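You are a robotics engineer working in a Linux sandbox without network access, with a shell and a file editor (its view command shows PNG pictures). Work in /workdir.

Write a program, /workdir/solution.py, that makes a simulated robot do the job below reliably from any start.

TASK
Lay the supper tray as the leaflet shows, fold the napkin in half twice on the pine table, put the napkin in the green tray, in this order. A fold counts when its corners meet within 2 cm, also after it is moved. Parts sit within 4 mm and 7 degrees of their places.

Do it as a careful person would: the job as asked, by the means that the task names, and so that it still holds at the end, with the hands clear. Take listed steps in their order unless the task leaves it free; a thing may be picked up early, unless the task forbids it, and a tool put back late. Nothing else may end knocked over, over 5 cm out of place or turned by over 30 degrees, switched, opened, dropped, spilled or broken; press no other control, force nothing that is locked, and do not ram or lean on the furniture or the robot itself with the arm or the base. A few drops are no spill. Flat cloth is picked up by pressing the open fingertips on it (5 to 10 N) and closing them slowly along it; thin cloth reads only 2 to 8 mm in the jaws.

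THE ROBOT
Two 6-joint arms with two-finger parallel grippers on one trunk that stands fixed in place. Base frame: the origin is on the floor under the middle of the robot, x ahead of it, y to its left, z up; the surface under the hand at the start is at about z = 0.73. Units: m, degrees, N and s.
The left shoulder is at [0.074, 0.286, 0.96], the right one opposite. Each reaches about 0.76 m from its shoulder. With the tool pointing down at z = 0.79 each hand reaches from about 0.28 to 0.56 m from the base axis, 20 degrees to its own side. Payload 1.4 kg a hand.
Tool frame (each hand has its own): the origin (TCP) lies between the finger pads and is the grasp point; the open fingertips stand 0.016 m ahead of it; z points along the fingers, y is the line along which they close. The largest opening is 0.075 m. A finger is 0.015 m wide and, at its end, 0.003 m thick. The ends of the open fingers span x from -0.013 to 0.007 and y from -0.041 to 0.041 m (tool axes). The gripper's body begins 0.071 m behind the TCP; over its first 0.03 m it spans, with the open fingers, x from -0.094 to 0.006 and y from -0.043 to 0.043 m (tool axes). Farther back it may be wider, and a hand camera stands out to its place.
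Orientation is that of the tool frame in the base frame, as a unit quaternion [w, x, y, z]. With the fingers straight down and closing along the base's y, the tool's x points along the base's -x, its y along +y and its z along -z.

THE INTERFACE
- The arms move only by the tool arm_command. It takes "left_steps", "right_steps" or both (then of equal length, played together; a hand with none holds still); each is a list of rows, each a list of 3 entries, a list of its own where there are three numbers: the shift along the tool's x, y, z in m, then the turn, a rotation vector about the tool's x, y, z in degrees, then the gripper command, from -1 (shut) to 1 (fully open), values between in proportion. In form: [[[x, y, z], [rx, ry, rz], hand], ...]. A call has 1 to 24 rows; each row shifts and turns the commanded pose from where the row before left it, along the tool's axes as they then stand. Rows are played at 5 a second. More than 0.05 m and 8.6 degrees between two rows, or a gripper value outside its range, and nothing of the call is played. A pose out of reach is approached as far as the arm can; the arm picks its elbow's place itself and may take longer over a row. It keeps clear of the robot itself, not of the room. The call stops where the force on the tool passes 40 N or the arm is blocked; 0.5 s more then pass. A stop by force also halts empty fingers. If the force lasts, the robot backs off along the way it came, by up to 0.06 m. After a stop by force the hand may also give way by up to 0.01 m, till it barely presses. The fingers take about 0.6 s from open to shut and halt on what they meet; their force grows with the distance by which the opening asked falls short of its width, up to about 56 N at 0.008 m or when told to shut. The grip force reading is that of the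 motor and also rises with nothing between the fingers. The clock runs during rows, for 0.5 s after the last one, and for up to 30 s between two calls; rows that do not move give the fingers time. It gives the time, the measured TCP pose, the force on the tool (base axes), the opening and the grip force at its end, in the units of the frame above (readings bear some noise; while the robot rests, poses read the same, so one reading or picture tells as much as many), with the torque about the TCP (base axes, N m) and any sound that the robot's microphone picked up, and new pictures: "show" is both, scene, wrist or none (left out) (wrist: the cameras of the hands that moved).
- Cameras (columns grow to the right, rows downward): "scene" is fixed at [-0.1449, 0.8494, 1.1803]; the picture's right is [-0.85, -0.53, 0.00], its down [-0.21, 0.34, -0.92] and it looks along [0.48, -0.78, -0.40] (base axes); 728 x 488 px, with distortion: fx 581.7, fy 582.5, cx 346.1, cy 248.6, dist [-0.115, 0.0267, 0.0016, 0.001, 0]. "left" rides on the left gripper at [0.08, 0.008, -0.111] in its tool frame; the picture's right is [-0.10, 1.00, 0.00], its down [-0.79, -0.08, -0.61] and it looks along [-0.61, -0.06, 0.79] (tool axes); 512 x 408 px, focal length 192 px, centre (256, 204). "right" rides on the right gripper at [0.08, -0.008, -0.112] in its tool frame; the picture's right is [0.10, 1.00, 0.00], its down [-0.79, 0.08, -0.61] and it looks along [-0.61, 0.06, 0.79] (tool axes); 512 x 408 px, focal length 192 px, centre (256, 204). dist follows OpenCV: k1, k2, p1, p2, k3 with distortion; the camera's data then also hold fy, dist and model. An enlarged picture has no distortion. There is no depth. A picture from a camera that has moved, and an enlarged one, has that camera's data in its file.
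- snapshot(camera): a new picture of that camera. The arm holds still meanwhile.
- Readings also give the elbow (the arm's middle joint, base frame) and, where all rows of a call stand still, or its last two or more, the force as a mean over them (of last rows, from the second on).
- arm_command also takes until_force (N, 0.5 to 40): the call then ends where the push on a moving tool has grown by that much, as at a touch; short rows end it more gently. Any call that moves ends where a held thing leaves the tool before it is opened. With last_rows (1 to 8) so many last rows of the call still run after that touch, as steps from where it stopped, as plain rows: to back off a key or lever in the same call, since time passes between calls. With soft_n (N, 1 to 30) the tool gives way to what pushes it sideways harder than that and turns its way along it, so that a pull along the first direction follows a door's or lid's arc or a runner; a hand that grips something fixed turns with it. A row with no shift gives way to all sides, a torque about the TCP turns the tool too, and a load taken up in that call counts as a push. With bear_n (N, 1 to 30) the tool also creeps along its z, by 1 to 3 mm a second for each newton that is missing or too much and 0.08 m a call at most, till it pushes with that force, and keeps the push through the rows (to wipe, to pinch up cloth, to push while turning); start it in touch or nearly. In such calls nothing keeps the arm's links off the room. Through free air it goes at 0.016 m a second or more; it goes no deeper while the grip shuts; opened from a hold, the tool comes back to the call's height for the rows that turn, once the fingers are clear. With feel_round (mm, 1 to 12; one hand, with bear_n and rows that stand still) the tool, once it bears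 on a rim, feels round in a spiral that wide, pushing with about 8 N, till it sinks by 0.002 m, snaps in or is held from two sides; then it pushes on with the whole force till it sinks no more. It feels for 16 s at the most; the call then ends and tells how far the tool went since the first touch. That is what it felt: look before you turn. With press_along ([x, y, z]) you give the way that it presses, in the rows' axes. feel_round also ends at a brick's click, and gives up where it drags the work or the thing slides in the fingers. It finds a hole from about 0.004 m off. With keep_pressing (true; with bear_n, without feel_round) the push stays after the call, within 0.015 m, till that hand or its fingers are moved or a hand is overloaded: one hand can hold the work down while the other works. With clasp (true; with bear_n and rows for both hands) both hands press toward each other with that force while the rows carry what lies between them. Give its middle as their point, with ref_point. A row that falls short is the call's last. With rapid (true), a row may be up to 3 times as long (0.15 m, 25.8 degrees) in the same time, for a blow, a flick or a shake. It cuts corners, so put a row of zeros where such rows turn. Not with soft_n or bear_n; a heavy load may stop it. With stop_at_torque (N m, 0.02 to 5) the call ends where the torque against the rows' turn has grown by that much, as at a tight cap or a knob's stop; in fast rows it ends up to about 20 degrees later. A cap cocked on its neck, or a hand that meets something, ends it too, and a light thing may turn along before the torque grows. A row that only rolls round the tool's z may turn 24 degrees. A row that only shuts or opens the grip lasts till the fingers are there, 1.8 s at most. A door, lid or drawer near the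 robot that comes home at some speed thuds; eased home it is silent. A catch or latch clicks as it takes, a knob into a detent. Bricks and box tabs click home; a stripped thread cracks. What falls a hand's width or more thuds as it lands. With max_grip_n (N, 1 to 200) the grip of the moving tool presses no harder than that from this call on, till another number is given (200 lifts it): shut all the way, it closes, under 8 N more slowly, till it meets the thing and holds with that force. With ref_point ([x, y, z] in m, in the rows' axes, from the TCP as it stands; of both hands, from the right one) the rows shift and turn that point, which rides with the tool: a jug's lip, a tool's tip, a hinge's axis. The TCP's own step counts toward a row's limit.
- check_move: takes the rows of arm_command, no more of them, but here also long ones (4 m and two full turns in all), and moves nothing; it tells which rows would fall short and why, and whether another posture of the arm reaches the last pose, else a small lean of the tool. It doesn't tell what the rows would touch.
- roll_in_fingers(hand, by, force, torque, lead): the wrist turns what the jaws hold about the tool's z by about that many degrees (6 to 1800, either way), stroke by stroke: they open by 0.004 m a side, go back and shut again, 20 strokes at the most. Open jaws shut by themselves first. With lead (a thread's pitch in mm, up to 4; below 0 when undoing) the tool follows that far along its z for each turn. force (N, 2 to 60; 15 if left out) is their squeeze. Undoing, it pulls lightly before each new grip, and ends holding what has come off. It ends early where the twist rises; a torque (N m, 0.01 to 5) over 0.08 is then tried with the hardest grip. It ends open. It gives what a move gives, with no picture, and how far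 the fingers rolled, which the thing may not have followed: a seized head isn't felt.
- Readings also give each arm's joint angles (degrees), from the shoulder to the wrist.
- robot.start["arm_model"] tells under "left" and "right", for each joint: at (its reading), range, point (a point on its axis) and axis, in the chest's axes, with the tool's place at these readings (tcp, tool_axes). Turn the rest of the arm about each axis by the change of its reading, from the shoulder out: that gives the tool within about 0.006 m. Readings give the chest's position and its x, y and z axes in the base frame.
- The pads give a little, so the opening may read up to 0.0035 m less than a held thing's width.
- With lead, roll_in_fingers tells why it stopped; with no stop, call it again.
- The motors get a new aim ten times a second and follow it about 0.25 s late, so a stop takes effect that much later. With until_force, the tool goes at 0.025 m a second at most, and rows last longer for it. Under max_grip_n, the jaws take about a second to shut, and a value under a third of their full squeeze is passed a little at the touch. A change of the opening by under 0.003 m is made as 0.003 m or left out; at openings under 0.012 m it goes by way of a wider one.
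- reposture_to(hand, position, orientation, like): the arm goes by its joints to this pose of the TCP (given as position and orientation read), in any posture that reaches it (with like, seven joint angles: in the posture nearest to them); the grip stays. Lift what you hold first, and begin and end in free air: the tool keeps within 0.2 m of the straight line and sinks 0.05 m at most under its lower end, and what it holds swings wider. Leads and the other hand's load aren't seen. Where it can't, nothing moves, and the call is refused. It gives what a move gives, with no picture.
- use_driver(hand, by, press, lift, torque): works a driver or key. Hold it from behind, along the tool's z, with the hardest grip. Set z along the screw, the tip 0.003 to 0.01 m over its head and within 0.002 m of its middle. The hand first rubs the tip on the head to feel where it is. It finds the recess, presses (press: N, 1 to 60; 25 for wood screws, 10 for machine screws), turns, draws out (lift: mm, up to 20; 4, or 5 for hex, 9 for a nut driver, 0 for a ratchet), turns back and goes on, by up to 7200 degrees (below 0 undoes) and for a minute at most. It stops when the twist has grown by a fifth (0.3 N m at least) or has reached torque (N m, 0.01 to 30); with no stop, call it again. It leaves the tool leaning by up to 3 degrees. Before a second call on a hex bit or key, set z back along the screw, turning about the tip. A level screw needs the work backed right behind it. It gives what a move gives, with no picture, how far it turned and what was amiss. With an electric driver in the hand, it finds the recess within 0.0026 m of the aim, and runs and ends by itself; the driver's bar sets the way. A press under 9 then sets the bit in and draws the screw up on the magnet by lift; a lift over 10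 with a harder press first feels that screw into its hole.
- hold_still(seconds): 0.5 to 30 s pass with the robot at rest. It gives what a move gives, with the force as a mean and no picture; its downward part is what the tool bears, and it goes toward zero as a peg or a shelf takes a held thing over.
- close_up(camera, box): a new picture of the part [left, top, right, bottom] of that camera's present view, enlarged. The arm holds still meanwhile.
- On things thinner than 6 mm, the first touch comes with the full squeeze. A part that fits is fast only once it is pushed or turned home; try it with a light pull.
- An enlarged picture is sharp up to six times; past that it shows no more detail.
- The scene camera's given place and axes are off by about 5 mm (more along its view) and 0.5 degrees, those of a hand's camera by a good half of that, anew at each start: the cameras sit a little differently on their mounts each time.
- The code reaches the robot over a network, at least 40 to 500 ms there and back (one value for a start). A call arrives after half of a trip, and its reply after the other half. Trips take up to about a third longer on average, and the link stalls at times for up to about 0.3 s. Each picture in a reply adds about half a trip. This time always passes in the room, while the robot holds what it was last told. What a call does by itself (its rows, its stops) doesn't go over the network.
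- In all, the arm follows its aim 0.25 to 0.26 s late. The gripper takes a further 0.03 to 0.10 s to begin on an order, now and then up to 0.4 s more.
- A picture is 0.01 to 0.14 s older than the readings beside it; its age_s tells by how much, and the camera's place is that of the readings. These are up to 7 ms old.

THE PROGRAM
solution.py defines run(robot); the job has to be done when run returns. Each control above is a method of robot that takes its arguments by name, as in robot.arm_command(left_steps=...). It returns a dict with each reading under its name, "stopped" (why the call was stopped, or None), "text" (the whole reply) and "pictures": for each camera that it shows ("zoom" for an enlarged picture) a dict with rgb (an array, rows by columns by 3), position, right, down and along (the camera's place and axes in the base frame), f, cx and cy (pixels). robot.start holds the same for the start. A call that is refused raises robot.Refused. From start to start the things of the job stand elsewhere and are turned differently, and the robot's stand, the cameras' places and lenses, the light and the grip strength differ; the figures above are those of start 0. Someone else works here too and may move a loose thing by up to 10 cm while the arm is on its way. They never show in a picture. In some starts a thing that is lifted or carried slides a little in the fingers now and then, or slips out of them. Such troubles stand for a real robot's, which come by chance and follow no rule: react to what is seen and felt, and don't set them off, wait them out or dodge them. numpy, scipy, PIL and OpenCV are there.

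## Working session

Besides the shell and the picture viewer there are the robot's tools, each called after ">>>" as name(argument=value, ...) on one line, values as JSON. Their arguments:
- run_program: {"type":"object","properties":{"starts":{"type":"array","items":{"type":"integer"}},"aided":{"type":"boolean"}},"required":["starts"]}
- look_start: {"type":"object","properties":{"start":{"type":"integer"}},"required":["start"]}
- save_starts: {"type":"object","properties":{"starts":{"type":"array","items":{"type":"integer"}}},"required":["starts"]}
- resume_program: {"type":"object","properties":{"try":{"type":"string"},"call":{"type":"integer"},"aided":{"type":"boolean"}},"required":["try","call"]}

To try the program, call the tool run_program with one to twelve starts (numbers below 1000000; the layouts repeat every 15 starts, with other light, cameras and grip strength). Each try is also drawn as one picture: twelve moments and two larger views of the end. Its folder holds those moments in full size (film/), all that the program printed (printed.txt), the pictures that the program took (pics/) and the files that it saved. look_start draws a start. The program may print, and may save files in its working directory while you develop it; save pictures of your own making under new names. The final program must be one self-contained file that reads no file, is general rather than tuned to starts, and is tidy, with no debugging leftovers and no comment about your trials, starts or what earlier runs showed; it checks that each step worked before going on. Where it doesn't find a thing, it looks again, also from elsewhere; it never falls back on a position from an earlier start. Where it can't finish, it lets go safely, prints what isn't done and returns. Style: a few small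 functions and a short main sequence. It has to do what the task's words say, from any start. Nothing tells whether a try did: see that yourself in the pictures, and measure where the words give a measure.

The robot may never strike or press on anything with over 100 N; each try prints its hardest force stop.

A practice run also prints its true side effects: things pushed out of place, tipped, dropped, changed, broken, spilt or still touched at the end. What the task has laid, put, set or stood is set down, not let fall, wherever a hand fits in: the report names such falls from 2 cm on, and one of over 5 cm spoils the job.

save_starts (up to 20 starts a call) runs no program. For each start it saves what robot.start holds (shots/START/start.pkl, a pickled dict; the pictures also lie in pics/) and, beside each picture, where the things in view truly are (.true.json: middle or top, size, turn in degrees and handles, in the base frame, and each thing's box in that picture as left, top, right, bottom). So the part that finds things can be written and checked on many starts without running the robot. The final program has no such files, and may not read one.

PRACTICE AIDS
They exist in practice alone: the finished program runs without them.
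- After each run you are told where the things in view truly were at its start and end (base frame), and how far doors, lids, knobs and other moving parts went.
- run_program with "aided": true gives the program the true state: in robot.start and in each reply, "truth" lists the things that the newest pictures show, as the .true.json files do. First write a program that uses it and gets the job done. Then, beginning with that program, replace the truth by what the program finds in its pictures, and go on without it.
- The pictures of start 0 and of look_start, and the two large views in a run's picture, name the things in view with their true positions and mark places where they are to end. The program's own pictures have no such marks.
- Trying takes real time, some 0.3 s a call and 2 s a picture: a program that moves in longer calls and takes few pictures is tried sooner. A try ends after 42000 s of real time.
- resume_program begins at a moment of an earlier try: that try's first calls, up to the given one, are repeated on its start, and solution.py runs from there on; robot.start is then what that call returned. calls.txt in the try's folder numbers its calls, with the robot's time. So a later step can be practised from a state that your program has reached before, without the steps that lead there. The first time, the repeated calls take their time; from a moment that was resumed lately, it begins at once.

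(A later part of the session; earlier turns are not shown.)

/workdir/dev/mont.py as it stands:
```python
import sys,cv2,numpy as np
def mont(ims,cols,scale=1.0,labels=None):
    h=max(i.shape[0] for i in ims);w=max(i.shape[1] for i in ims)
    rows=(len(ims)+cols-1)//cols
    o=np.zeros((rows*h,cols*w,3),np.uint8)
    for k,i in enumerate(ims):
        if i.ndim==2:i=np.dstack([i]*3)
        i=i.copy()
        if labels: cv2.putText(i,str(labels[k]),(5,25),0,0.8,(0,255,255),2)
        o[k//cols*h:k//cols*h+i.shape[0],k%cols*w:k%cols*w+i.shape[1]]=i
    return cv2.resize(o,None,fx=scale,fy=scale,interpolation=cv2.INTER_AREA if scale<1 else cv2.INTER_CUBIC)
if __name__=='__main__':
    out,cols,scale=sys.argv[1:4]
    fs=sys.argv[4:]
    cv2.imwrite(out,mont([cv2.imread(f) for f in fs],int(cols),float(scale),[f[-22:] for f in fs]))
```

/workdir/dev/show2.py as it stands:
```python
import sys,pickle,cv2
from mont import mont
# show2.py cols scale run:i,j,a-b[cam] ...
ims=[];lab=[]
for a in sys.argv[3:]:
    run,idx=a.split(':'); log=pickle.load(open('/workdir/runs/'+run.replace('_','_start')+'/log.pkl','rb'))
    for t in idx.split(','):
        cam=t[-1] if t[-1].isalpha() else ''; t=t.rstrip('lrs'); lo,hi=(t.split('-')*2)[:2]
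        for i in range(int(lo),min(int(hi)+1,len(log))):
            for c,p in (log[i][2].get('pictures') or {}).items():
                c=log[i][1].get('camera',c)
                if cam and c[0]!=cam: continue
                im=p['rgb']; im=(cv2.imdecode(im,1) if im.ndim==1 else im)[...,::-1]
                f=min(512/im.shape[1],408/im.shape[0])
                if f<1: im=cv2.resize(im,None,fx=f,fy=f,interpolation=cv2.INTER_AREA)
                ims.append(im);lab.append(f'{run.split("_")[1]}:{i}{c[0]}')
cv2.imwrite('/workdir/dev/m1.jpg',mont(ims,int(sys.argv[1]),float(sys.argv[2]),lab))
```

```bash
cd /workdir/dev; cat nap.py; python3 nap.py 058 | grep 'TRAY\|==\|FOLD\|pressed' | cut -c1-170; grep -n 'NOTE\|Trying' ../runs/031_start124/out.txt | cut -c1-140| head -20
```

```text
import sys,re,glob,ast,numpy as np
run=sys.argv[1]; only=sys.argv[2:]
for d in sorted(glob.glob(f'/workdir/runs/{run}_start*'),key=lambda s:int(s.split('start')[-1])):
    s=d.split('start')[-1]
    if only and s not in only: continue
    print('==',s,'layout',int(s)%15); call=0
    for l in open(d+'/out.txt'):
        m=re.match(r'#(\d+)',l)
        if m: call=int(m[1])
        m=re.match(r'  napkin (\w+) (\[\[.*\]\]) (\S+) (\S+)',l)
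        if m and m[1]!='seen':
            c=np.array(ast.literal_eval(m[2]))*1e3
            if m[1] in('gathered','pinched'): print('  #%d %-8s sides'%(call,m[1]),np.linalg.norm(c[1]-c[2]).round(),np.linalg.norm(c[0]-c[3]).round(),'top',m[3])
            elif m[1] in('FOLD1','scooped'): print('  #%d %-8s'%(call,m[1]),'c2-c1',(c[2]-c[1]).round().astype(int),'c3-c0',(c[3]-c[0]).round().astype(int),'top',m[3])
            else: print('  #%d %-8s'%(call,m[1]),'c0',c[0].round().astype(int),*['c%d%s'%(i,(c[i]-c[0]).round().astype(int)) for i in(1,2,3)],'max',int(max(np.linalg.norm(a-b) for a in c for b in c)),'top',m[3])
        elif re.search(r'HELD|Trying|Failed:|Not done|Error|NOTE (end|edge|right|inside|swept|variant)',l): print('     ',l.strip()[:120])
== 230 layout 5
  #310 FOLD1    c2-c1 [-3  7 -1] c3-c0 [-5  8 -1] top 0.744
  #328 pressed  c0 [ 686 -306  732] c1[-61 318   0] c2[-65 325  -1] c3[-5  8 -1] max 331 top 0.742
  #346 FOLD2    c0 [ 694 -332  731] c1[-24  60  31] c2[-28  71  14] c3[-8  8  0] max 77 top 0.762
  #362 FOLD2    c0 [ 693 -324  731] c1[-26  60  32] c2[-31  72  15] c3[-9  7  0] max 79 top 0.763
  #378 FOLD2    c0 [ 690 -315  731] c1[-28  59  32] c2[-34  71  15] c3[-8  7  0] max 80 top 0.763
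  #394 FOLD2    c0 [ 689 -311  731] c1[-30  58  32] c2[-36  70  15] c3[-9  6  0] max 80 top 0.763
  #410 FOLD2    c0 [ 686 -309  731] c1[-29  59  32] c2[-36  72  16] c3[-9  7  0] max 82 top 0.763
  #426 FOLD2    c0 [ 686 -307  731] c1[-28  57  33] c2[-36  72  16] c3[-9  7  0] max 82 top 0.764
== 231 layout 6
  #227 FOLD1    c2-c1 [-17  18   0] c3-c0 [-8 19  0] top 0.753
  #245 pressed  c0 [ 607 -309  731] c1[-29 321   0] c2[-46 338   0] c3[-8 19  0] max 341 top 0.745
  #262 FOLD2    c0 [ 608 -300  731] c1[-6 11  2] c2[-26   3   8] c3[-8 20  0] max 27 top 0.76
  #303 TRAY     c0 [503 147 736] c1[-2 20  2] c2[-22  17   3] c3[-6 23  0] max 27 top 0.757
== 234 layout 9
  #252 FOLD1    c2-c1 [-12   6  -1] c3-c0 [-2 14  0] top 0.745
  #270 pressed  c0 [ 680 -302  731] c1[-56 319   5] c2[-65 323   4] c3[-4 14  0] max 329 top 0.743
  #301 FOLD2    c0 [ 679 -280  731] c1[-6 -8  0] c2[-12  10   9] c3[-7 10  0] max 21 top 0.757
  #344 TRAY     c0 [531 224 737] c1[-8  2  1] c2[-12  18   2] c3[-7 10 -1] max 21 top 0.75
== 235 layout 10
  #244 FOLD1    c2-c1 [-4  7  0] c3-c0 [-2  7 -1] top 0.745
  #262 pressed  c0 [ 664 -302  732] c1[-65 317   0] c2[-69 324   0] c3[-2  7 -1] max 331 top 0.743
  #279 FOLD2    c0 [ 663 -293  731] c1[5 1 1] c2[1 9 3] c3[-4  7  0] max 10 top 0.754
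  #320 TRAY     c0 [487 118 737] c1[2 5 0] c2[ 1 15  2] c3[-2  8 -1] max 15 top 0.757
== 237 layout 12
  #238 FOLD1    c2-c1 [-4  7  0] c3-c0 [-3  7 -1] top 0.743
  #256 pressed  c0 [ 544 -300  732] c1[  1 324   0] c2[ -1 329  -1] c3[-3  7 -1] max 329 top 0.745
  #286 FOLD2    c0 [ 544 -283  731] c1[ 1 -6  1] c2[-2  2  3] c3[-4  6  0] max 13 top 0.756
  #327 TRAY     c0 [512 157 736] c1[0 4 1] c2[-6 12  3] c3[-8  7  0] max 13 top 0.757
== 242 layout 2
  #319 FOLD1    c2-c1 [-4  6 -1] c3-c0 [-6 10  0] top 0.745
  #337 pressed  c0 [ 611 -302  731] c1[-28 322   1] c2[-30 328   0] c3[-6 11  0] max 329 top 0.744
  #355 FOLD2    c0 [ 612 -296  731] c1[  0 -10   0] c2[-1  3  7] c3[-8 13  0] max 24 top 0.755
  #396 TRAY     c0 [450 146 736] c1[ 2 -1  1] c2[ 3 18  3] c3[-9 14  0] max 19 top 0.765
== 244 layout 4
  #386 FOLD1    c2-c1 [-10  -1  -1] c3-c0 [-6  8  0] top 0.745
  #404 pressed  c0 [ 663 -292  731] c1[-63 317   1] c2[-71 316   0] c3[-6  8  0] max 323 top 0.744
  #434 FOLD2    c0 [ 660 -274  732] c1[-70  51  33] c2[-63  78  13] c3[-7  5 -1] max 101 top 0.765
  #468 FOLD2    c0 [ 670 -291  732] c1[-75  45  31] c2[-69  73  11] c3[-7  4 -1] max 101 top 0.763
  #502 FOLD2    c0 [ 680 -308  732] c1[-78  39  30] c2[-75  67  11] c3[-7  4 -1] max 101 top 0.762
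  #537 FOLD2    c0 [ 688 -326  732] c1[-79  36  30] c2[-77  64  11] c3[-7  4 -1] max 100 top 0.762
  #553 FOLD2    c0 [ 687 -324  732] c1[-79  36  30] c2[-78  63  10] c3[-7  4 -1] max 100 top 0.762
  #569 FOLD2    c0 [ 687 -322  732] c1[-79  35  30] c2[-78  63  11] c3[-7  4 -1] max 100 top 0.762
== 245 layout 5
  #325 FOLD1    c2-c1 [-2  7 -1] c3-c0 [-3  7 -1] top 0.745
  #343 pressed  c0 [ 683 -305  732] c1[-56 317   0] c2[-59 324  -1] c3[-4  7 -1] max 329 top 0.743
  #361 FOLD2    c0 [ 683 -297  731] c1[ 2 -3  1] c2[ 2 13  4] c3[-6  6  0] max 16 top 0.752
  #379 FOLD2    c0 [ 683 -293  731] c1[1 1 1] c2[ 2 17  4] c3[-6  7  0] max 17 top 0.753
  #420 TRAY     c0 [495 236 737] c1[-1  5  0] c2[-1 20  2] c3[-7  8 -1] max 20 top 0.758
== 246 layout 6
== 250 layout 10
  #236 FOLD1    c2-c1 [-42  15   1] c3-c0 [-8 24  0] top 0.745
  #254 pressed  c0 [ 663 -295  731] c1[-73 315   0] c2[-105  328    0] c3[-8 21  0] max 344 top 0.743
  #285 FOLD2    c0 [ 662 -273  731] c1[-9 -1  1] c2[-44  -8  10] c3[-11  15   0] max 45 top 0.766
  #326 TRAY     c0 [494 115 736] c1[-8  3  1] c2[-35   9   3] c3[-4 18  0] max 36 top 0.758
== 257 layout 2
  #225 FOLD1    c2-c1 [-4  2 -1] c3-c0 [-5  4 -1] top 0.746
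  #243 pressed  c0 [ 605 -303  732] c1[-19 323   0] c2[-22 325  -1] c3[-5  4 -1] max 325 top 0.743
  #261 FOLD2    c0 [ 605 -296  732] c1[-4 -9  0] c2[-7  2  2] c3[-5  6 -1] max 15 top 0.757
  #302 TRAY     c0 [452 154 736] c1[-5 -2  2] c2[-7 10  3] c3[-8  7  0] max 12 top 0.755
== 259 layout 4grep: ../runs/031_start124/out.txt: No such file or directory
```

```bash
cd /workdir; cat src/c_seeing.py; sed -n 1,60p src/f_finding.py
```

```text
# ---------------------------------------------------------------- seeing

class Arm:
    """One arm with the estimate of its errors."""

    # Joint offsets, shift of the base, shift of the tool, shift and turn of the camera.
    SIGMA = np.r_[np.radians([0.5, 1, 1, 4, 3, 4]), [0.02] * 3, [0.006] * 3, [0.003] * 3, [0.005] * 3]
    # What those leave unexplained; it changes as the joints move.
    SLACK = np.array([0.0012] * 3 + [0.004] * 3)

    def __init__(self, robot, hand, estimate):
        start = robot.start
        self.robot, self.hand, self.estimate, self.slack = robot, hand, estimate, hand + " slack"
        self.chain = Chain(start["arm_model"][hand], np.array(start["chest position"]))
        self.joints, self.side = self.chain.home, 1 if hand == "left" else -1
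        estimate.reset(hand, 0.0, self.SIGMA)
        estimate.reset(self.slack, 0.0, self.SLACK)
        self.read(start)
        self.aim, self.asked, self.load = self.reading, self.opening, 0.0
        self.mount = np.linalg.inv(self.reading) @ camera_reading(start["pictures"][hand])
        self.gains = colour_gains(start["pictures"][hand]["rgb"])
        self.anchor()

    def anchor(self):
        """Take in that the fingertips lie within some millimetres of their reading."""
        def residuals(mean):
            return (self.tool(mean=mean) - self.reading)[:3, 3] / 0.007
        self.estimate.update(residuals, [self.hand], 9)

    def read(self, reply):
        w, x, y, z = reply[self.hand + "_orientation"]
        self.opening = reply[self.hand + "_opening"]
        self.force = np.array(reply.get(self.hand + "_mean force", reply[self.hand + "_force"]))
        self.follow(pose(reply[self.hand + "_position"], Rotation.from_quat([x, y, z, w]).as_matrix()))

    def follow(self, reading):
        joints = self.chain.inverse(reading, self.joints)[0]
        kept = np.exp(-np.linalg.norm(joints - self.joints))
        self.estimate.fade(self.slack, kept, self.SLACK * np.sqrt(1 - kept ** 2))
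        self.reading, self.joints = reading, joints

    def tool(self, joints=None, mean=None):
        errors, slack = self.estimate.get(self.hand, mean), self.estimate.get(self.slack, mean)
        frame = self.chain.forward((self.joints if joints is None else joints) + errors[:6])[0]
        return pose(apply(frame, errors[9:12]) + errors[6:9] + slack[:3], turn(slack[3:]) @ frame[:3, :3])

    def camera_in_tool(self, mean=None):
        errors = self.estimate.get(self.hand, mean)
        return pose(self.mount[:3, 3] + errors[12:15], turn(errors[15:]) @ self.mount[:3, :3])

    def joints_for(self, target):
        """The joint readings at which the tool truly has this pose, and the distance left over."""
        errors, slack = self.estimate.get(self.hand), self.estimate.get(self.slack)
        rotation = turn(-slack[3:]) @ target[:3, :3]
        position = target[:3, 3] - slack[:3] - errors[6:9] - rotation @ errors[9:12]
        joints, miss = self.chain.inverse(pose(position, rotation), self.chain.home)
        return joints - errors[:6], miss

    def reading_for(self, target):
        joints = self.joints_for(target)[0]
        return self.chain.forward(joints)[0] @ np.linalg.inv(self.tool(joints)) @ target

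    def bend(self, joints):
        """The elbow's angle, less a margin for how far the wrist truly lies from where it reads."""
        shift = np.r_[self.estimate.get(self.hand)[6:9], 0, 0, 0]
        change = np.linalg.pinv(self.chain.forward(joints)[1])[2] @ shift
        return joints[2] + min(0.75 * change, -0.5 * change)

    def room(self, target):
        """Degrees left to the nearest joint limit, or to a stretched elbow; below 0 out of reach."""
        joints, miss = self.joints_for(target)
        if miss > 1e-3:
            return -90.0
        low, high = self.chain.limits.T
        return np.degrees(min(*(joints - low), *(high - joints), 2 * (self.bend(joints) - STRETCHED)))

    def nearer(self, target, by):
        return shifted(target, by * unit((self.chain.points[0] - target[:3, 3]) * (1, 1, 0)))

    def check_reach(self, target):
        if self.room(target) < 0 and self.room(self.nearer(target, 0.012)) < 0:
            raise Failed("a pose is out of reach")

    def drawn_in(self, reading):
        """This reading, or one nearer to the shoulder if it would stretch the elbow."""
        for _ in range(20):
            if self.bend(self.chain.inverse(reading, self.joints)[0]) > STRETCHED - 0.02:
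                break
            reading = self.nearer(reading, 0.004)
        return reading


def camera_reading(picture):
    axes = np.c_[picture["right"], picture["down"], picture["along"]]
    return pose(picture["position"], turn(turn_of(axes)))


def hues(rgb):
    """How far each pixel tends to yellow rather than blue, and to red rather than green."""
    r, g, b = np.moveaxis(np.log(rgb + 6), -1, 0)
    return g - b, r - 1.45 * g + 0.45 * b


def colour_gains(rgb):
    """The gains that take a camera's colour cast and dimness out of a picture of the pine table."""
    rgb, gains = cv2.blur(np.float32(rgb), (3, 3)), np.ones(3)
    for _ in range(3):
        warm, tint = hues(rgb * gains)
        woody = (rgb[..., 0] > 45) & (rgb[..., 0] < 250) & (np.abs(tint - PINE_TINT) < 0.17) & (warm > 0.25)
        if woody.mean() > 0.02:
            excess = np.median(warm[woody]) - PINE_WARMTH
            gains *= np.exp([PINE_TINT - np.median(tint[woody]) - 0.45 * excess, 0, excess])
            gains *= max(1, PINE_LIGHT / np.median(rgb[woody, 1])) / gains[1]
    return np.float32(gains)


class View:
    """A picture from a hand's camera. It is to be used before that hand moves on."""

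    def __init__(self, arm, picture):
        arm.follow(camera_reading(picture) @ np.linalg.inv(arm.mount))
        self.arm, self.f, self.centre = arm, picture["f"], np.array([picture["cx"], picture["cy"]]) - 0.5
        self.rgb = cv2.GaussianBlur(picture["rgb"] * arm.gains, (0, 0), 0.7)

    def camera(self, mean=None):
        return self.arm.tool(mean=mean) @ self.arm.camera_in_tool(mean)

    def pixels(self, points, camera=None):
        local = apply(np.linalg.inv(self.camera() if camera is None else camera), points)
        return self.f * local[..., :2] / np.maximum(local[..., 2:], 1e-3) + self.centre

    def on_plane(self, pixels, z):
        camera = self.camera()
        rays = np.c_[(pixels - self.centre) / self.f, np.ones(len(pixels))] @ camera[:3, :3].T
        return camera[:3, 3] + rays * (z - camera[2, 3]) / np.minimum(rays[:, 2:], -1e-3)

    def open_pixels(self):
        """1 where the hand's own gripper doesn't hide the room."""
        mask = np.ones(self.rgb.shape[:2], np.float32)
        for piece in gripper_pieces(self.arm.opening):
            outline = cv2.convexHull(np.int32(self.pixels(piece, self.arm.camera_in_tool()).round()))
            cv2.fillConvexPoly(mask, outline, 0)
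            cv2.polylines(mask, [outline], True, 0, int(self.f / 50))
        return mask

    def colours(self):
        """Masks of the colours that tell the things apart."""
        warm, tint = hues(self.rgb)
        lit = self.rgb.max(axis=2) > 30
        woody = lit & (np.abs(tint) < 0.13) & (warm > 0.25)
        wood = np.median(warm[woody]) if woody.mean() > 0.05 else PINE_WARMTH
        blue = ndimage.binary_opening(lit & (warm < wood - 0.52) & (tint < -0.16))
        return {
            "red": lit & (tint > 0.25),
            "brown": (tint > 0.14) & (warm > 0.1),
            "green": lit & (tint < -0.16) & (warm > -0.04),
            "blue": blue,
            "cloth": lit & (warm < wood - 0.45) & (self.rgb[..., 2] > 1.18 * self.rgb[..., 0]),
            "navy": (warm < wood - 0.48) & ~ndimage.binary_dilation(blue, iterations=4),
            "wood": woody & (warm > wood - 0.14),
            "white": (np.abs(tint) < 0.1) & (warm > -0.1) & (warm < wood - 0.2) & (self.rgb[..., 1] > 70),
        }


def sample(image, pixels):
    pixels = np.float32(np.clip(pixels, -9999, 9999))
    return cv2.remap(np.float32(image), pixels[..., 0], pixels[..., 1], cv2.INTER_LINEAR)


def find_edge(view, edge, camera, reach, clear):
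    """Search across an edge for its step in colour: its points in view, their pixels, normals, success.

    The camera's pose is given in the frame of the thing.
    """
    points, directions, shown = edge.seen_from(camera)
    pixels, rows = view.pixels(points, camera), np.arange(len(points))
    along = unit(view.pixels(points + 1e-4 * directions, camera) - pixels)
    normals = along[:, ::-1] * [-1, 1]
    scale = view.f / np.linalg.norm(points - camera[:3, 3], axis=1)
    offsets = np.outer(np.maximum(reach * scale, 2.5), np.linspace(-1.25, 1.25, 51))
    lines = pixels[:, None] + offsets[..., None] * normals[:, None]
    profile = np.mean([sample(view.rgb, lines + aside * along[:, None]) for aside in (-1.5, 0, 1.5)], axis=0)
    spacing = np.median(offsets[:, 1] - offsets[:, 0])
    blur = max(1.0, 0.8 / spacing)
    drop = -ndimage.gaussian_filter1d(CONTRAST[edge.colour](*np.moveaxis(profile, -1, 0)), blur, order=1)
    drop *= 2.5 * blur / (profile.mean(axis=(1, 2))[:, None] + 20)
    merit = drop * np.exp(-np.linspace(-1, 1, 51) ** 2)
    peaks = (merit == ndimage.maximum_filter1d(merit, 5)) & (drop > 0.04)
    best = 5 + np.argmax((merit * peaks)[:, 5:-5], axis=1)
    found = peaks[rows, best]
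    free = sample(clear, lines) > 0.99
    seen = free[:, 20:31].all(axis=1) & shown
    found &= free[rows, best - 4] & free[rows, best + 4]
    return [a[seen] for a in (points, lines[rows, best], normals / np.hypot(1, 0.0008 * scale)[:, None], found)]


def unhidden(view, name):
    """1 where neither the gripper nor a vessel hides this thing."""
    estimate, clear = view.arm.estimate, view.open_pixels()

    def distance(thing):
        return np.linalg.norm(estimate.get(thing)[:2] - view.camera()[:2, 3])

    for other in VESSELS.keys() & estimate.slots.keys() - {name}:
        outline = view.pixels(apply(estimate.where(other), BODIES[other]))
        if np.abs(outline).max() < 1e4 and (name not in VESSELS or distance(other) < distance(name) + 0.03):
            cv2.fillConvexPoly(clear, cv2.convexHull(np.int32(outline)), 0)
    return clear


def fit(view, name, reach=0.005, least=0.55, mean=None, edges=None):
    """Lay a thing's edges on the picture; if enough of them match, update its pose and the arm's errors."""
    estimate, clear = view.arm.estimate, unhidden(view, name)
    mean = estimate.mean if mean is None else mean

    def residuals(values):
        expected = view.pixels(apply(estimate.where(name, values), points[found]), view.camera(values))
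        return np.sum((expected - pixels[found]) * normals[found], axis=1)

    for width in [*np.geomspace(reach, 0.0015, 2 + int(reach / 0.004)), 0.0015]:
        camera = np.linalg.inv(estimate.where(name, mean)) @ view.camera(mean)
        parts = [find_edge(view, edge, camera, width, clear) for edge in edges or EDGES[name]]
        points, pixels, normals, found = map(np.concatenate, zip(*parts))
        if found.sum() < 12:
            return False
        mean, cov = estimate.solve(residuals, [view.arm.hand, view.arm.slack, name], mean, max(0.8, width / 0.003))
    matched = np.sum(np.abs(residuals(mean)) < 1.0)
    TRACE("fit", view, name, mean, points, pixels, found, matched, residuals(mean))  # DEV
    if matched < max(12, least * len(found)):
        return False
    estimate.mean, estimate.cov = mean, cov
    return True


def fit_fingers(view):
    """Correct the camera's place on the hand by where the ends of the open fingers show."""
    arm = view.arm
    ends = [(FINGER_END + [0, arm.opening / 2, 0]) * [1, side, 1] for side in (1, -1)]
    slopes = np.gradient(cv2.GaussianBlur(np.log(view.rgb + 10), (0, 0), view.f / 400), axis=(1, 0))
    shifts = np.array(list(itertools.product(np.linspace(-0.07, 0.07, 85) * view.f, repeat=2)))
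    seen = []
    for end in ends:
        corners = view.pixels(end, arm.camera_in_tool())
        outline = np.concatenate([np.linspace(a, b, count, endpoint=False)
                                  for a, b, count in zip(corners, corners[1:], (24, 4, 12, 12))])
        along, lines = unit(np.diff(outline, axis=0)), outline[:-1] + shifts[:, None]
        step = sample(slopes[0], lines) * along[:, 1:] - sample(slopes[1], lines) * along[:, :1]
        seen.append(corners[2] + shifts[np.sqrt(np.linalg.norm(step, axis=2)).sum(axis=1).argmax()])

    def residuals(mean):
        expected = view.pixels([end[2] for end in ends], arm.camera_in_tool(mean))
        return np.ravel(expected - seen) / (0.003 * view.f)

    arm.estimate.update(residuals, [arm.hand], 6)
    TRACE("fingers", np.round(residuals(arm.estimate.mean), 1))  # DEV


# The table seen from above, as a grid of cells.
CELL = 0.002
GRID = np.stack(np.meshgrid(np.arange(0.1, 0.9, CELL), np.arange(-0.7, 0.6, CELL), indexing="ij"), axis=-1)


def from_above(view, z=TABLE):
    """The colour masks laid on the level plane at z; under "seen", where the view reaches."""
    pixels = view.pixels(np.dstack([GRID, np.full(GRID.shape[:2], z)]))
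    seen = sample(view.open_pixels(), pixels) > 0.99
    masks = {name: seen & (sample(mask, pixels) > 0.5) for name, mask in view.colours().items()}
    masks["cloth"] &= sample(cv2.erode(unhidden(view, "napkin"), None), pixels) > 0.99
    return {"seen": seen, "rgb": sample(view.rgb, pixels), **masks}


def stencil(outlines, yaw, margin):
    """Grid masks of some convex outlines turned by yaw, and of a band round them."""
    size = int((np.linalg.norm(np.concatenate(outlines), axis=1).max() + margin) / CELL) + 2
    inside = np.zeros((2 * size + 1, 2 * size + 1), np.uint8)
    for outline in outlines:
        cells = outline[:, :2] @ flat_pose(0, 0, 0, yaw)[:2, :2].T / CELL + size
        cv2.fillConvexPoly(inside, np.int32(cells[:, ::-1].round()), 1)
    distance = cv2.distanceTransform(1 - inside, cv2.DIST_L2, 3) * CELL
    return np.float32(inside), np.float32((distance > 0.4 * margin) & (distance < margin))


def best_match(mask, around, seen, outlines, yaws=(0,), margin=0.02):
    """Where the outlines are filled by one mask and surrounded by the other: (score, x, y, yaw)."""
    def share(image, kernel):
        total, visible = (cv2.filter2D(np.float32(a), -1, kernel, borderType=cv2.BORDER_CONSTANT)
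                          for a in (image & seen, seen))
        return total / np.maximum(visible, 0.6 * kernel.sum())

    matches = []
    for yaw in yaws:
        inside, band = stencil(outlines, yaw, margin)
        score = share(mask, inside) * share(around, band)
        score = cv2.GaussianBlur(score, (0, 0), 2)
        cell = np.unravel_index(score.argmax(), score.shape)
        matches.append((score[cell], *GRID[cell], yaw))
    return max(matches)


# ---------------------------------------------------------------- finding a way

HOVER = 0.05
CLEAR = TABLE + 0.11    # a hand at this height passes over all that stands on the table


@functools.cache
def hand_points(opening):
    """Points all over the hand, in the tool's frame."""
    return np.concatenate([np.linspace(a, b, 5) for piece in gripper_pieces(opening) + WRIST
                           for a, b in itertools.combinations(np.array(piece), 2)])


def box_gaps(estimate, points, names):
    """How far each point stays from the nearest of these boxes."""
    gaps = np.ones(len(points))
    for name in estimate.slots.keys() & names:
        local, box = apply(np.linalg.inv(estimate.where(name)), points), BOXES[name]
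        beside = (np.abs(local[:, :2] - np.outer(local[:, 2], (box.slope, 0))) - box.half).max(axis=1)
        gaps = np.minimum(gaps, np.maximum(beside, local[:, 2] - box.height))
    return gaps


def clearance(estimate, points, but=None):
    """How far the points stay from the wall, the leaflet and the vessels."""
    gaps = [points[:, 1].min() - estimate.get("wall")[0], box_gaps(estimate, points, ["leaflet"]).min()]
    for name in VESSELS.keys() & estimate.slots.keys() - {but}:
        x, y, z = (points - estimate.get(name)[:3]).T
        gaps.append(np.maximum(np.hypot(x, y) - VESSELS[name].radius, z - VESSELS[name].height).min())
    return min(gaps)


def plan_way(arm, begin, end, points, heights, load=None):
    """The lowest, and then the straightest, way on which these points of the tool pass the other things."""
    def gap(frame):
        return clearance(arm.estimate, apply(frame, points), load)

    way = (end - begin)[:3, 3]
    halfway = arm.tool((arm.joints_for(begin)[0] + arm.joints_for(end)[0]) / 2)[:3, :3]
    asides = sorted(np.arange(-6, 7) * 0.02, key=abs)
    usable = functools.cache(lambda up: allowed(arm, [shifted(frame, up * UP) for frame in (begin, end)], arm.opening))
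    for height, aside, share in itertools.product(heights, asides, (0.5, 0.25, 0.75)):
        if aside and not usable(height):
            continue
        bend = pose(begin[:3, 3] + share * way + aside * unit(np.cross(UP, way)), halfway)
        if load:
            bend[:3, :3] = advanced(begin, share * difference(begin, end))[:3, :3]
        path = [shifted(frame, height * UP) for frame in (begin, bend, end)]
        needed = min(0.012, gap(path[0]) - 0.002, gap(path[2]) - 0.002)
        if all(gap(advanced(a, part * difference(a, b))) > needed for a, b in zip(path, path[1:])
               for part in np.linspace(0, 1, 9)) and allowed(arm, path, arm.opening):
            TRACE("way", height, share, round(aside, 2), round(needed, 3))  # DEV
            return path
    raise Failed("there is no free way for the hand")


def travel(arm, target, opening):
    """Take the empty hand up, across and down to a pose."""
    begin, end = (shifted(frame, max(0, CLEAR - frame[2, 3]) * UP) for frame in (arm.tool(), target))
    path = plan_way(arm, begin, end, hand_points(max(opening, arm.opening)), (0, -0.02, -0.035))
```

```bash
cd /workdir/dev; for s in 250 231 234 235; do grep -n -B3 '   side ' ../runs/058_start$s/out.txt | grep '#\|side\|fit' | cut -c1-130 | tail -9; done; cat t95.py
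```

```text
474-   fit l green tray 13 13 13 0.21 arm [-0.2 -0.6  0.5] [-0.  -0.1 -0.1] at [0.4138 0.2026 0.73  ] [-0.   0.  -2.2]
475-   fit r tray 19 18 18 0.19 arm [-0.8 -1.1 -0.2] [-0.  0.  0.] at [ 0.3885 -0.3817  0.7301] [0.  0.  0.2]
476:   side left -163 154
478:   side right -159 162
493-   fit l tray 43 41 29 0.76 arm [ 0.4  0.  -0.1] [ 0.1 -0.2  0. ] at [ 0.3885 -0.3817  0.7301] [0.  0.  0.2]
494-   fit l green tray 17 17 17 0.1 arm [ 0.  -0.2  0.4] [0.1 0.1 0. ] at [0.4134 0.2025 0.7299] [-0.   0.  -2.2]
495:   side left -81 146
496-   fit r tray 19 18 18 0.19 arm [-1.  -0.   0.2] [-0.1  0.  -0. ] at [ 0.3885 -0.3817  0.7301] [0.  0.  0.2]
497:   side right -141 134
471-   fit l green tray 13 13 13 0.1 arm [ 0.5  0.9 -0.7] [-0.1  0.  -0. ] at [0.4393 0.2601 0.7299] [  0.   0. -12.]
472-   fit r tray 21 20 20 0.08 arm [-0.1 -1.5 -0.7] [-0.  -0.1  0.1] at [ 0.3371 -0.3282  0.73  ] [ 0.  -0.   0.3]
473:   side left -160 157
476:   side right -157 159
491-   fit l tray 47 46 39 0.42 arm [ 0.2 -0.5  0.3] [-0.1 -0.   0. ] at [ 0.3371 -0.3282  0.73  ] [ 0.  -0.   0.3]
492-   fit l green tray 12 12 12 0.14 arm [-0.1 -0.5  0.5] [0.1 0.  0. ] at [0.4389 0.2603 0.7299] [  0.    0.  -11.9]
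493:   side left -62 143
494-   fit r tray 21 21 21 0.12 arm [-0.5 -0.9 -0.1] [ 0. -0.  0.] at [ 0.3372 -0.3282  0.73  ] [ 0.  -0.   0.4]
495:   side right -140 140
542-#242 t=320.6 {'show': 'wrist'}  l15 [0.553 0.168 0.793] F[-0.7, 1.1, 0.9] o=52.8 g=0 r15 [ 0.546 -0.122  0.802] F[-4.1, -1.7, 
543-   fit l green tray 26 26 26 0.09 arm [ 0.   0.8 -0.4] [-0.  -0.1 -0.1] at [0.449  0.3024 0.73  ] [-0.   0.   0.7]
544-   fit r tray 19 19 19 0.1 arm [ 0.  -0.2 -0.1] [-0. -0.  0.] at [ 0.3874 -0.2819  0.73  ] [0.  0.  0.5]
545:   side left -171 156
547:   side right -158 161
560-   fit l green tray 22 22 22 0.09 arm [-0.   0.6 -0.1] [-0.1 -0.  -0. ] at [0.4491 0.3025 0.73  ] [-0.   0.   0.7]
561:   side left -150 142
562-   fit r tray 22 21 20 0.18 arm [-0.5 -1.1 -0.2] [-0.  -0.1  0. ] at [ 0.3874 -0.2818  0.73  ] [0.  0.  0.5]
563:   side right -142 140
529-   fit l green tray 16 16 16 0.09 arm [ 0.1 -0.1  0.2] [-0.  -0.1 -0. ] at [0.414  0.2022 0.73  ] [-0.   0.  -2.2]
530-   fit r tray 19 18 18 0.1 arm [-0.2 -0.1  0. ] [-0.  0. -0.] at [ 0.3893 -0.3819  0.73  ] [-0.   0.   0.2]
531:   side left -160 158
533:   side right -158 160
548-   fit l tray 44 44 40 0.74 arm [ 0.3 -0.3  0.1] [ 0.  -0.1  0.1] at [ 0.3892 -0.3819  0.73  ] [-0.   0.   0.2]
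549-   fit l green tray 15 15 15 0.18 arm [-0.  -0.   0.1] [0. 0. 0.] at [0.4139 0.2021 0.73  ] [-0.   0.  -2.2]
550:   side left -86 138
551-   fit r tray 20 19 19 0.17 arm [-1.3 -0.3  0.3] [-0.  0. -0.] at [ 0.3892 -0.3819  0.73  ] [-0.   0.   0.2]
552:   side right -141 138
import glob,re,ast,numpy as np,sys
for g in sys.argv[1:]:
  for d in sorted(glob.glob('/workdir/runs/%s_start*'%g)):
    t=open(d+'/out.txt').read(); s=int(d.split('start')[-1])
    for m in re.finditer(r'napkin gathered (\[\[.*\]\])',t):
        before=re.findall(r'side (?:left|right) (\S+) (\S+)',t[:m.start()])[-2:]
        rest=t[m.end():]; h=re.search(r'HELD (.*)',rest)[1]; p=re.search(r'napkin pinched (\[\[.*\]\])',rest); after=re.findall(r'side (?:left|right) (\S+) (\S+)',rest[p.end():])[:2]
        c=np.array(ast.literal_eval(p[1]))*1e3; g_=np.array(ast.literal_eval(m[1]))*1e3
        nxt=re.search(r'napkin (gathered|FOLD1|smoothed) (\[\[.*\]\])',rest); nxt=nxt or (0,"smoothed",p[1]); f=np.array(ast.literal_eval(nxt[2]))*1e3
        u=(f[1]-f[0])/np.linalg.norm(f[1]-f[0]); R=np.array([[u[1],-u[0]],[u[0],u[1]]])
        res='c2 %s c3 %s'%((R@(f[2]-f[1])[:2]).round().astype(int),(R@(f[3]-f[0])[:2]).round().astype(int)) if nxt[1]=='FOLD1' else 'REJECT'
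        L=lambda c:'%d/%d'%(np.linalg.norm(c[1]-c[2]),np.linalg.norm(c[0]-c[3]))
        print(s,'L%d'%(s%15),'len',*[int(b)-int(a) for a,b in before],'g',L(g_),'p',L(c),h.replace(' ',''),'seen',*['%s,%s'%a for a in after],res)
```

```bash
cd /workdir/dev; grep -n 'def look' -A22 ../src/*.py | grep -v lookout | cut -d: -f2- | cut -d- -f2- | head -50; grep -n 'show.*wrist' ../runs/058_start250/out.txt | sed -n '1,400p' | awk -F'#' '{print $2}' | cut -d' ' -f1 | tr '\n' ' '; sed -n 468,478p ../runs/058_start250/out.txt | cut -c1-100; python3 show2.py 2 1.8 058_250:225 058_234:242
```

```text
15-    return pose((x, y, z), pointing(*angles))
16-
17-

19-    """Search the whole view for one of the trays; if its place is known, this tells the arm's errors."""
20-    estimate, (colour, half, height) = view.arm.estimate, TRAYS[name]
21-    masks = from_above(view, TABLE + height)
22-    score, x, y, yaw = best_match(masks[colour], ~masks[colour], masks["seen"], [rectangle(*half)], range(-40, 45, 8))
23-    TRACE("find", name, np.round([score, x, y, yaw], 3))  # DEV

25-        return False
26-    before = estimate.mean.copy(), estimate.cov.copy(), dict(estimate.slots)

28-        estimate.put(name, flat_pose(x, y, TABLE, yaw), ON_TABLE)
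29-    middle = view.pixels((x, y, TABLE))
 middle) / 4,
31-                             [view.arm.hand, name], estimate.mean, 99)

33-        return True
34-    estimate.mean, estimate.cov, estimate.slots = before
35-    return False
36-
-
138:def look(arm, reply=None):
139-    """The reply's picture, or else a new one; the trays in it tell the arm's present errors."""
140-    view = View(arm, reply["pictures"][arm.hand]) if reply else glance(arm)
141-    view.trays = [name for name in TRAYS if fit(view, name, 0.007, 0.45)]
142-    return view
143-
144-

146-    """Find a thing close to where it is expected, in an enlarged picture; in the fingers it may have slid down."""
147-    estimate = arm.estimate
148-    view = glance(arm, np.concatenate([apply(frame, BODIES[name] + margin) for margin in circle(0.018, 4)]))
149-    outlines = STICK_OUTLINES if name in STICKS else [held_edges(name) if holding(arm) else EDGES[name]]

151-        sigma, guesses = HELD, [(0.004, 0), (0.008, 0), (0.008, -0.01 * UP)]

0.008, 0.016)]

3, 3], ["tray"])[0] < 0.02
156-        sigma, guesses = PERCHED if on_tray else STANDING, [(0.008, 0), (0.004, 0)]

158-        estimate.put(name, shifted(frame, offset), sigma)

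160-            return True
1 2 3 4 5 125 126 131 224 225 231 236 238 255 268 280 285 286 301 325    NOTE strip [ 0.186 -0.134] 12
   reaching left 0 -4.09
   reaching left 6 0.76
   reaching right 1 0.79
#225 t=284.4 {'show': 'wrist'}  l14 [0.57  0.072 0.795] F[-3.8, 1.8, 0.0] o=53.6 g=0 r14 [ 0.551 -0.
   fit l tray 38 38 31 0.24 arm [-0.3  0.7 -0.2] [-0.1  0.  -0.1] at [ 0.3885 -0.3817  0.7301] [0.  
   fit l green tray 13 13 13 0.21 arm [-0.2 -0.6  0.5] [-0.  -0.1 -0.1] at [0.4138 0.2026 0.73  ] [-
   fit r tray 19 18 18 0.19 arm [-0.8 -1.1 -0.2] [-0.  0.  0.] at [ 0.3885 -0.3817  0.7301] [0.  0. 
   side left -163 154
   reaching left 7 0.12
   side right -159 162
```

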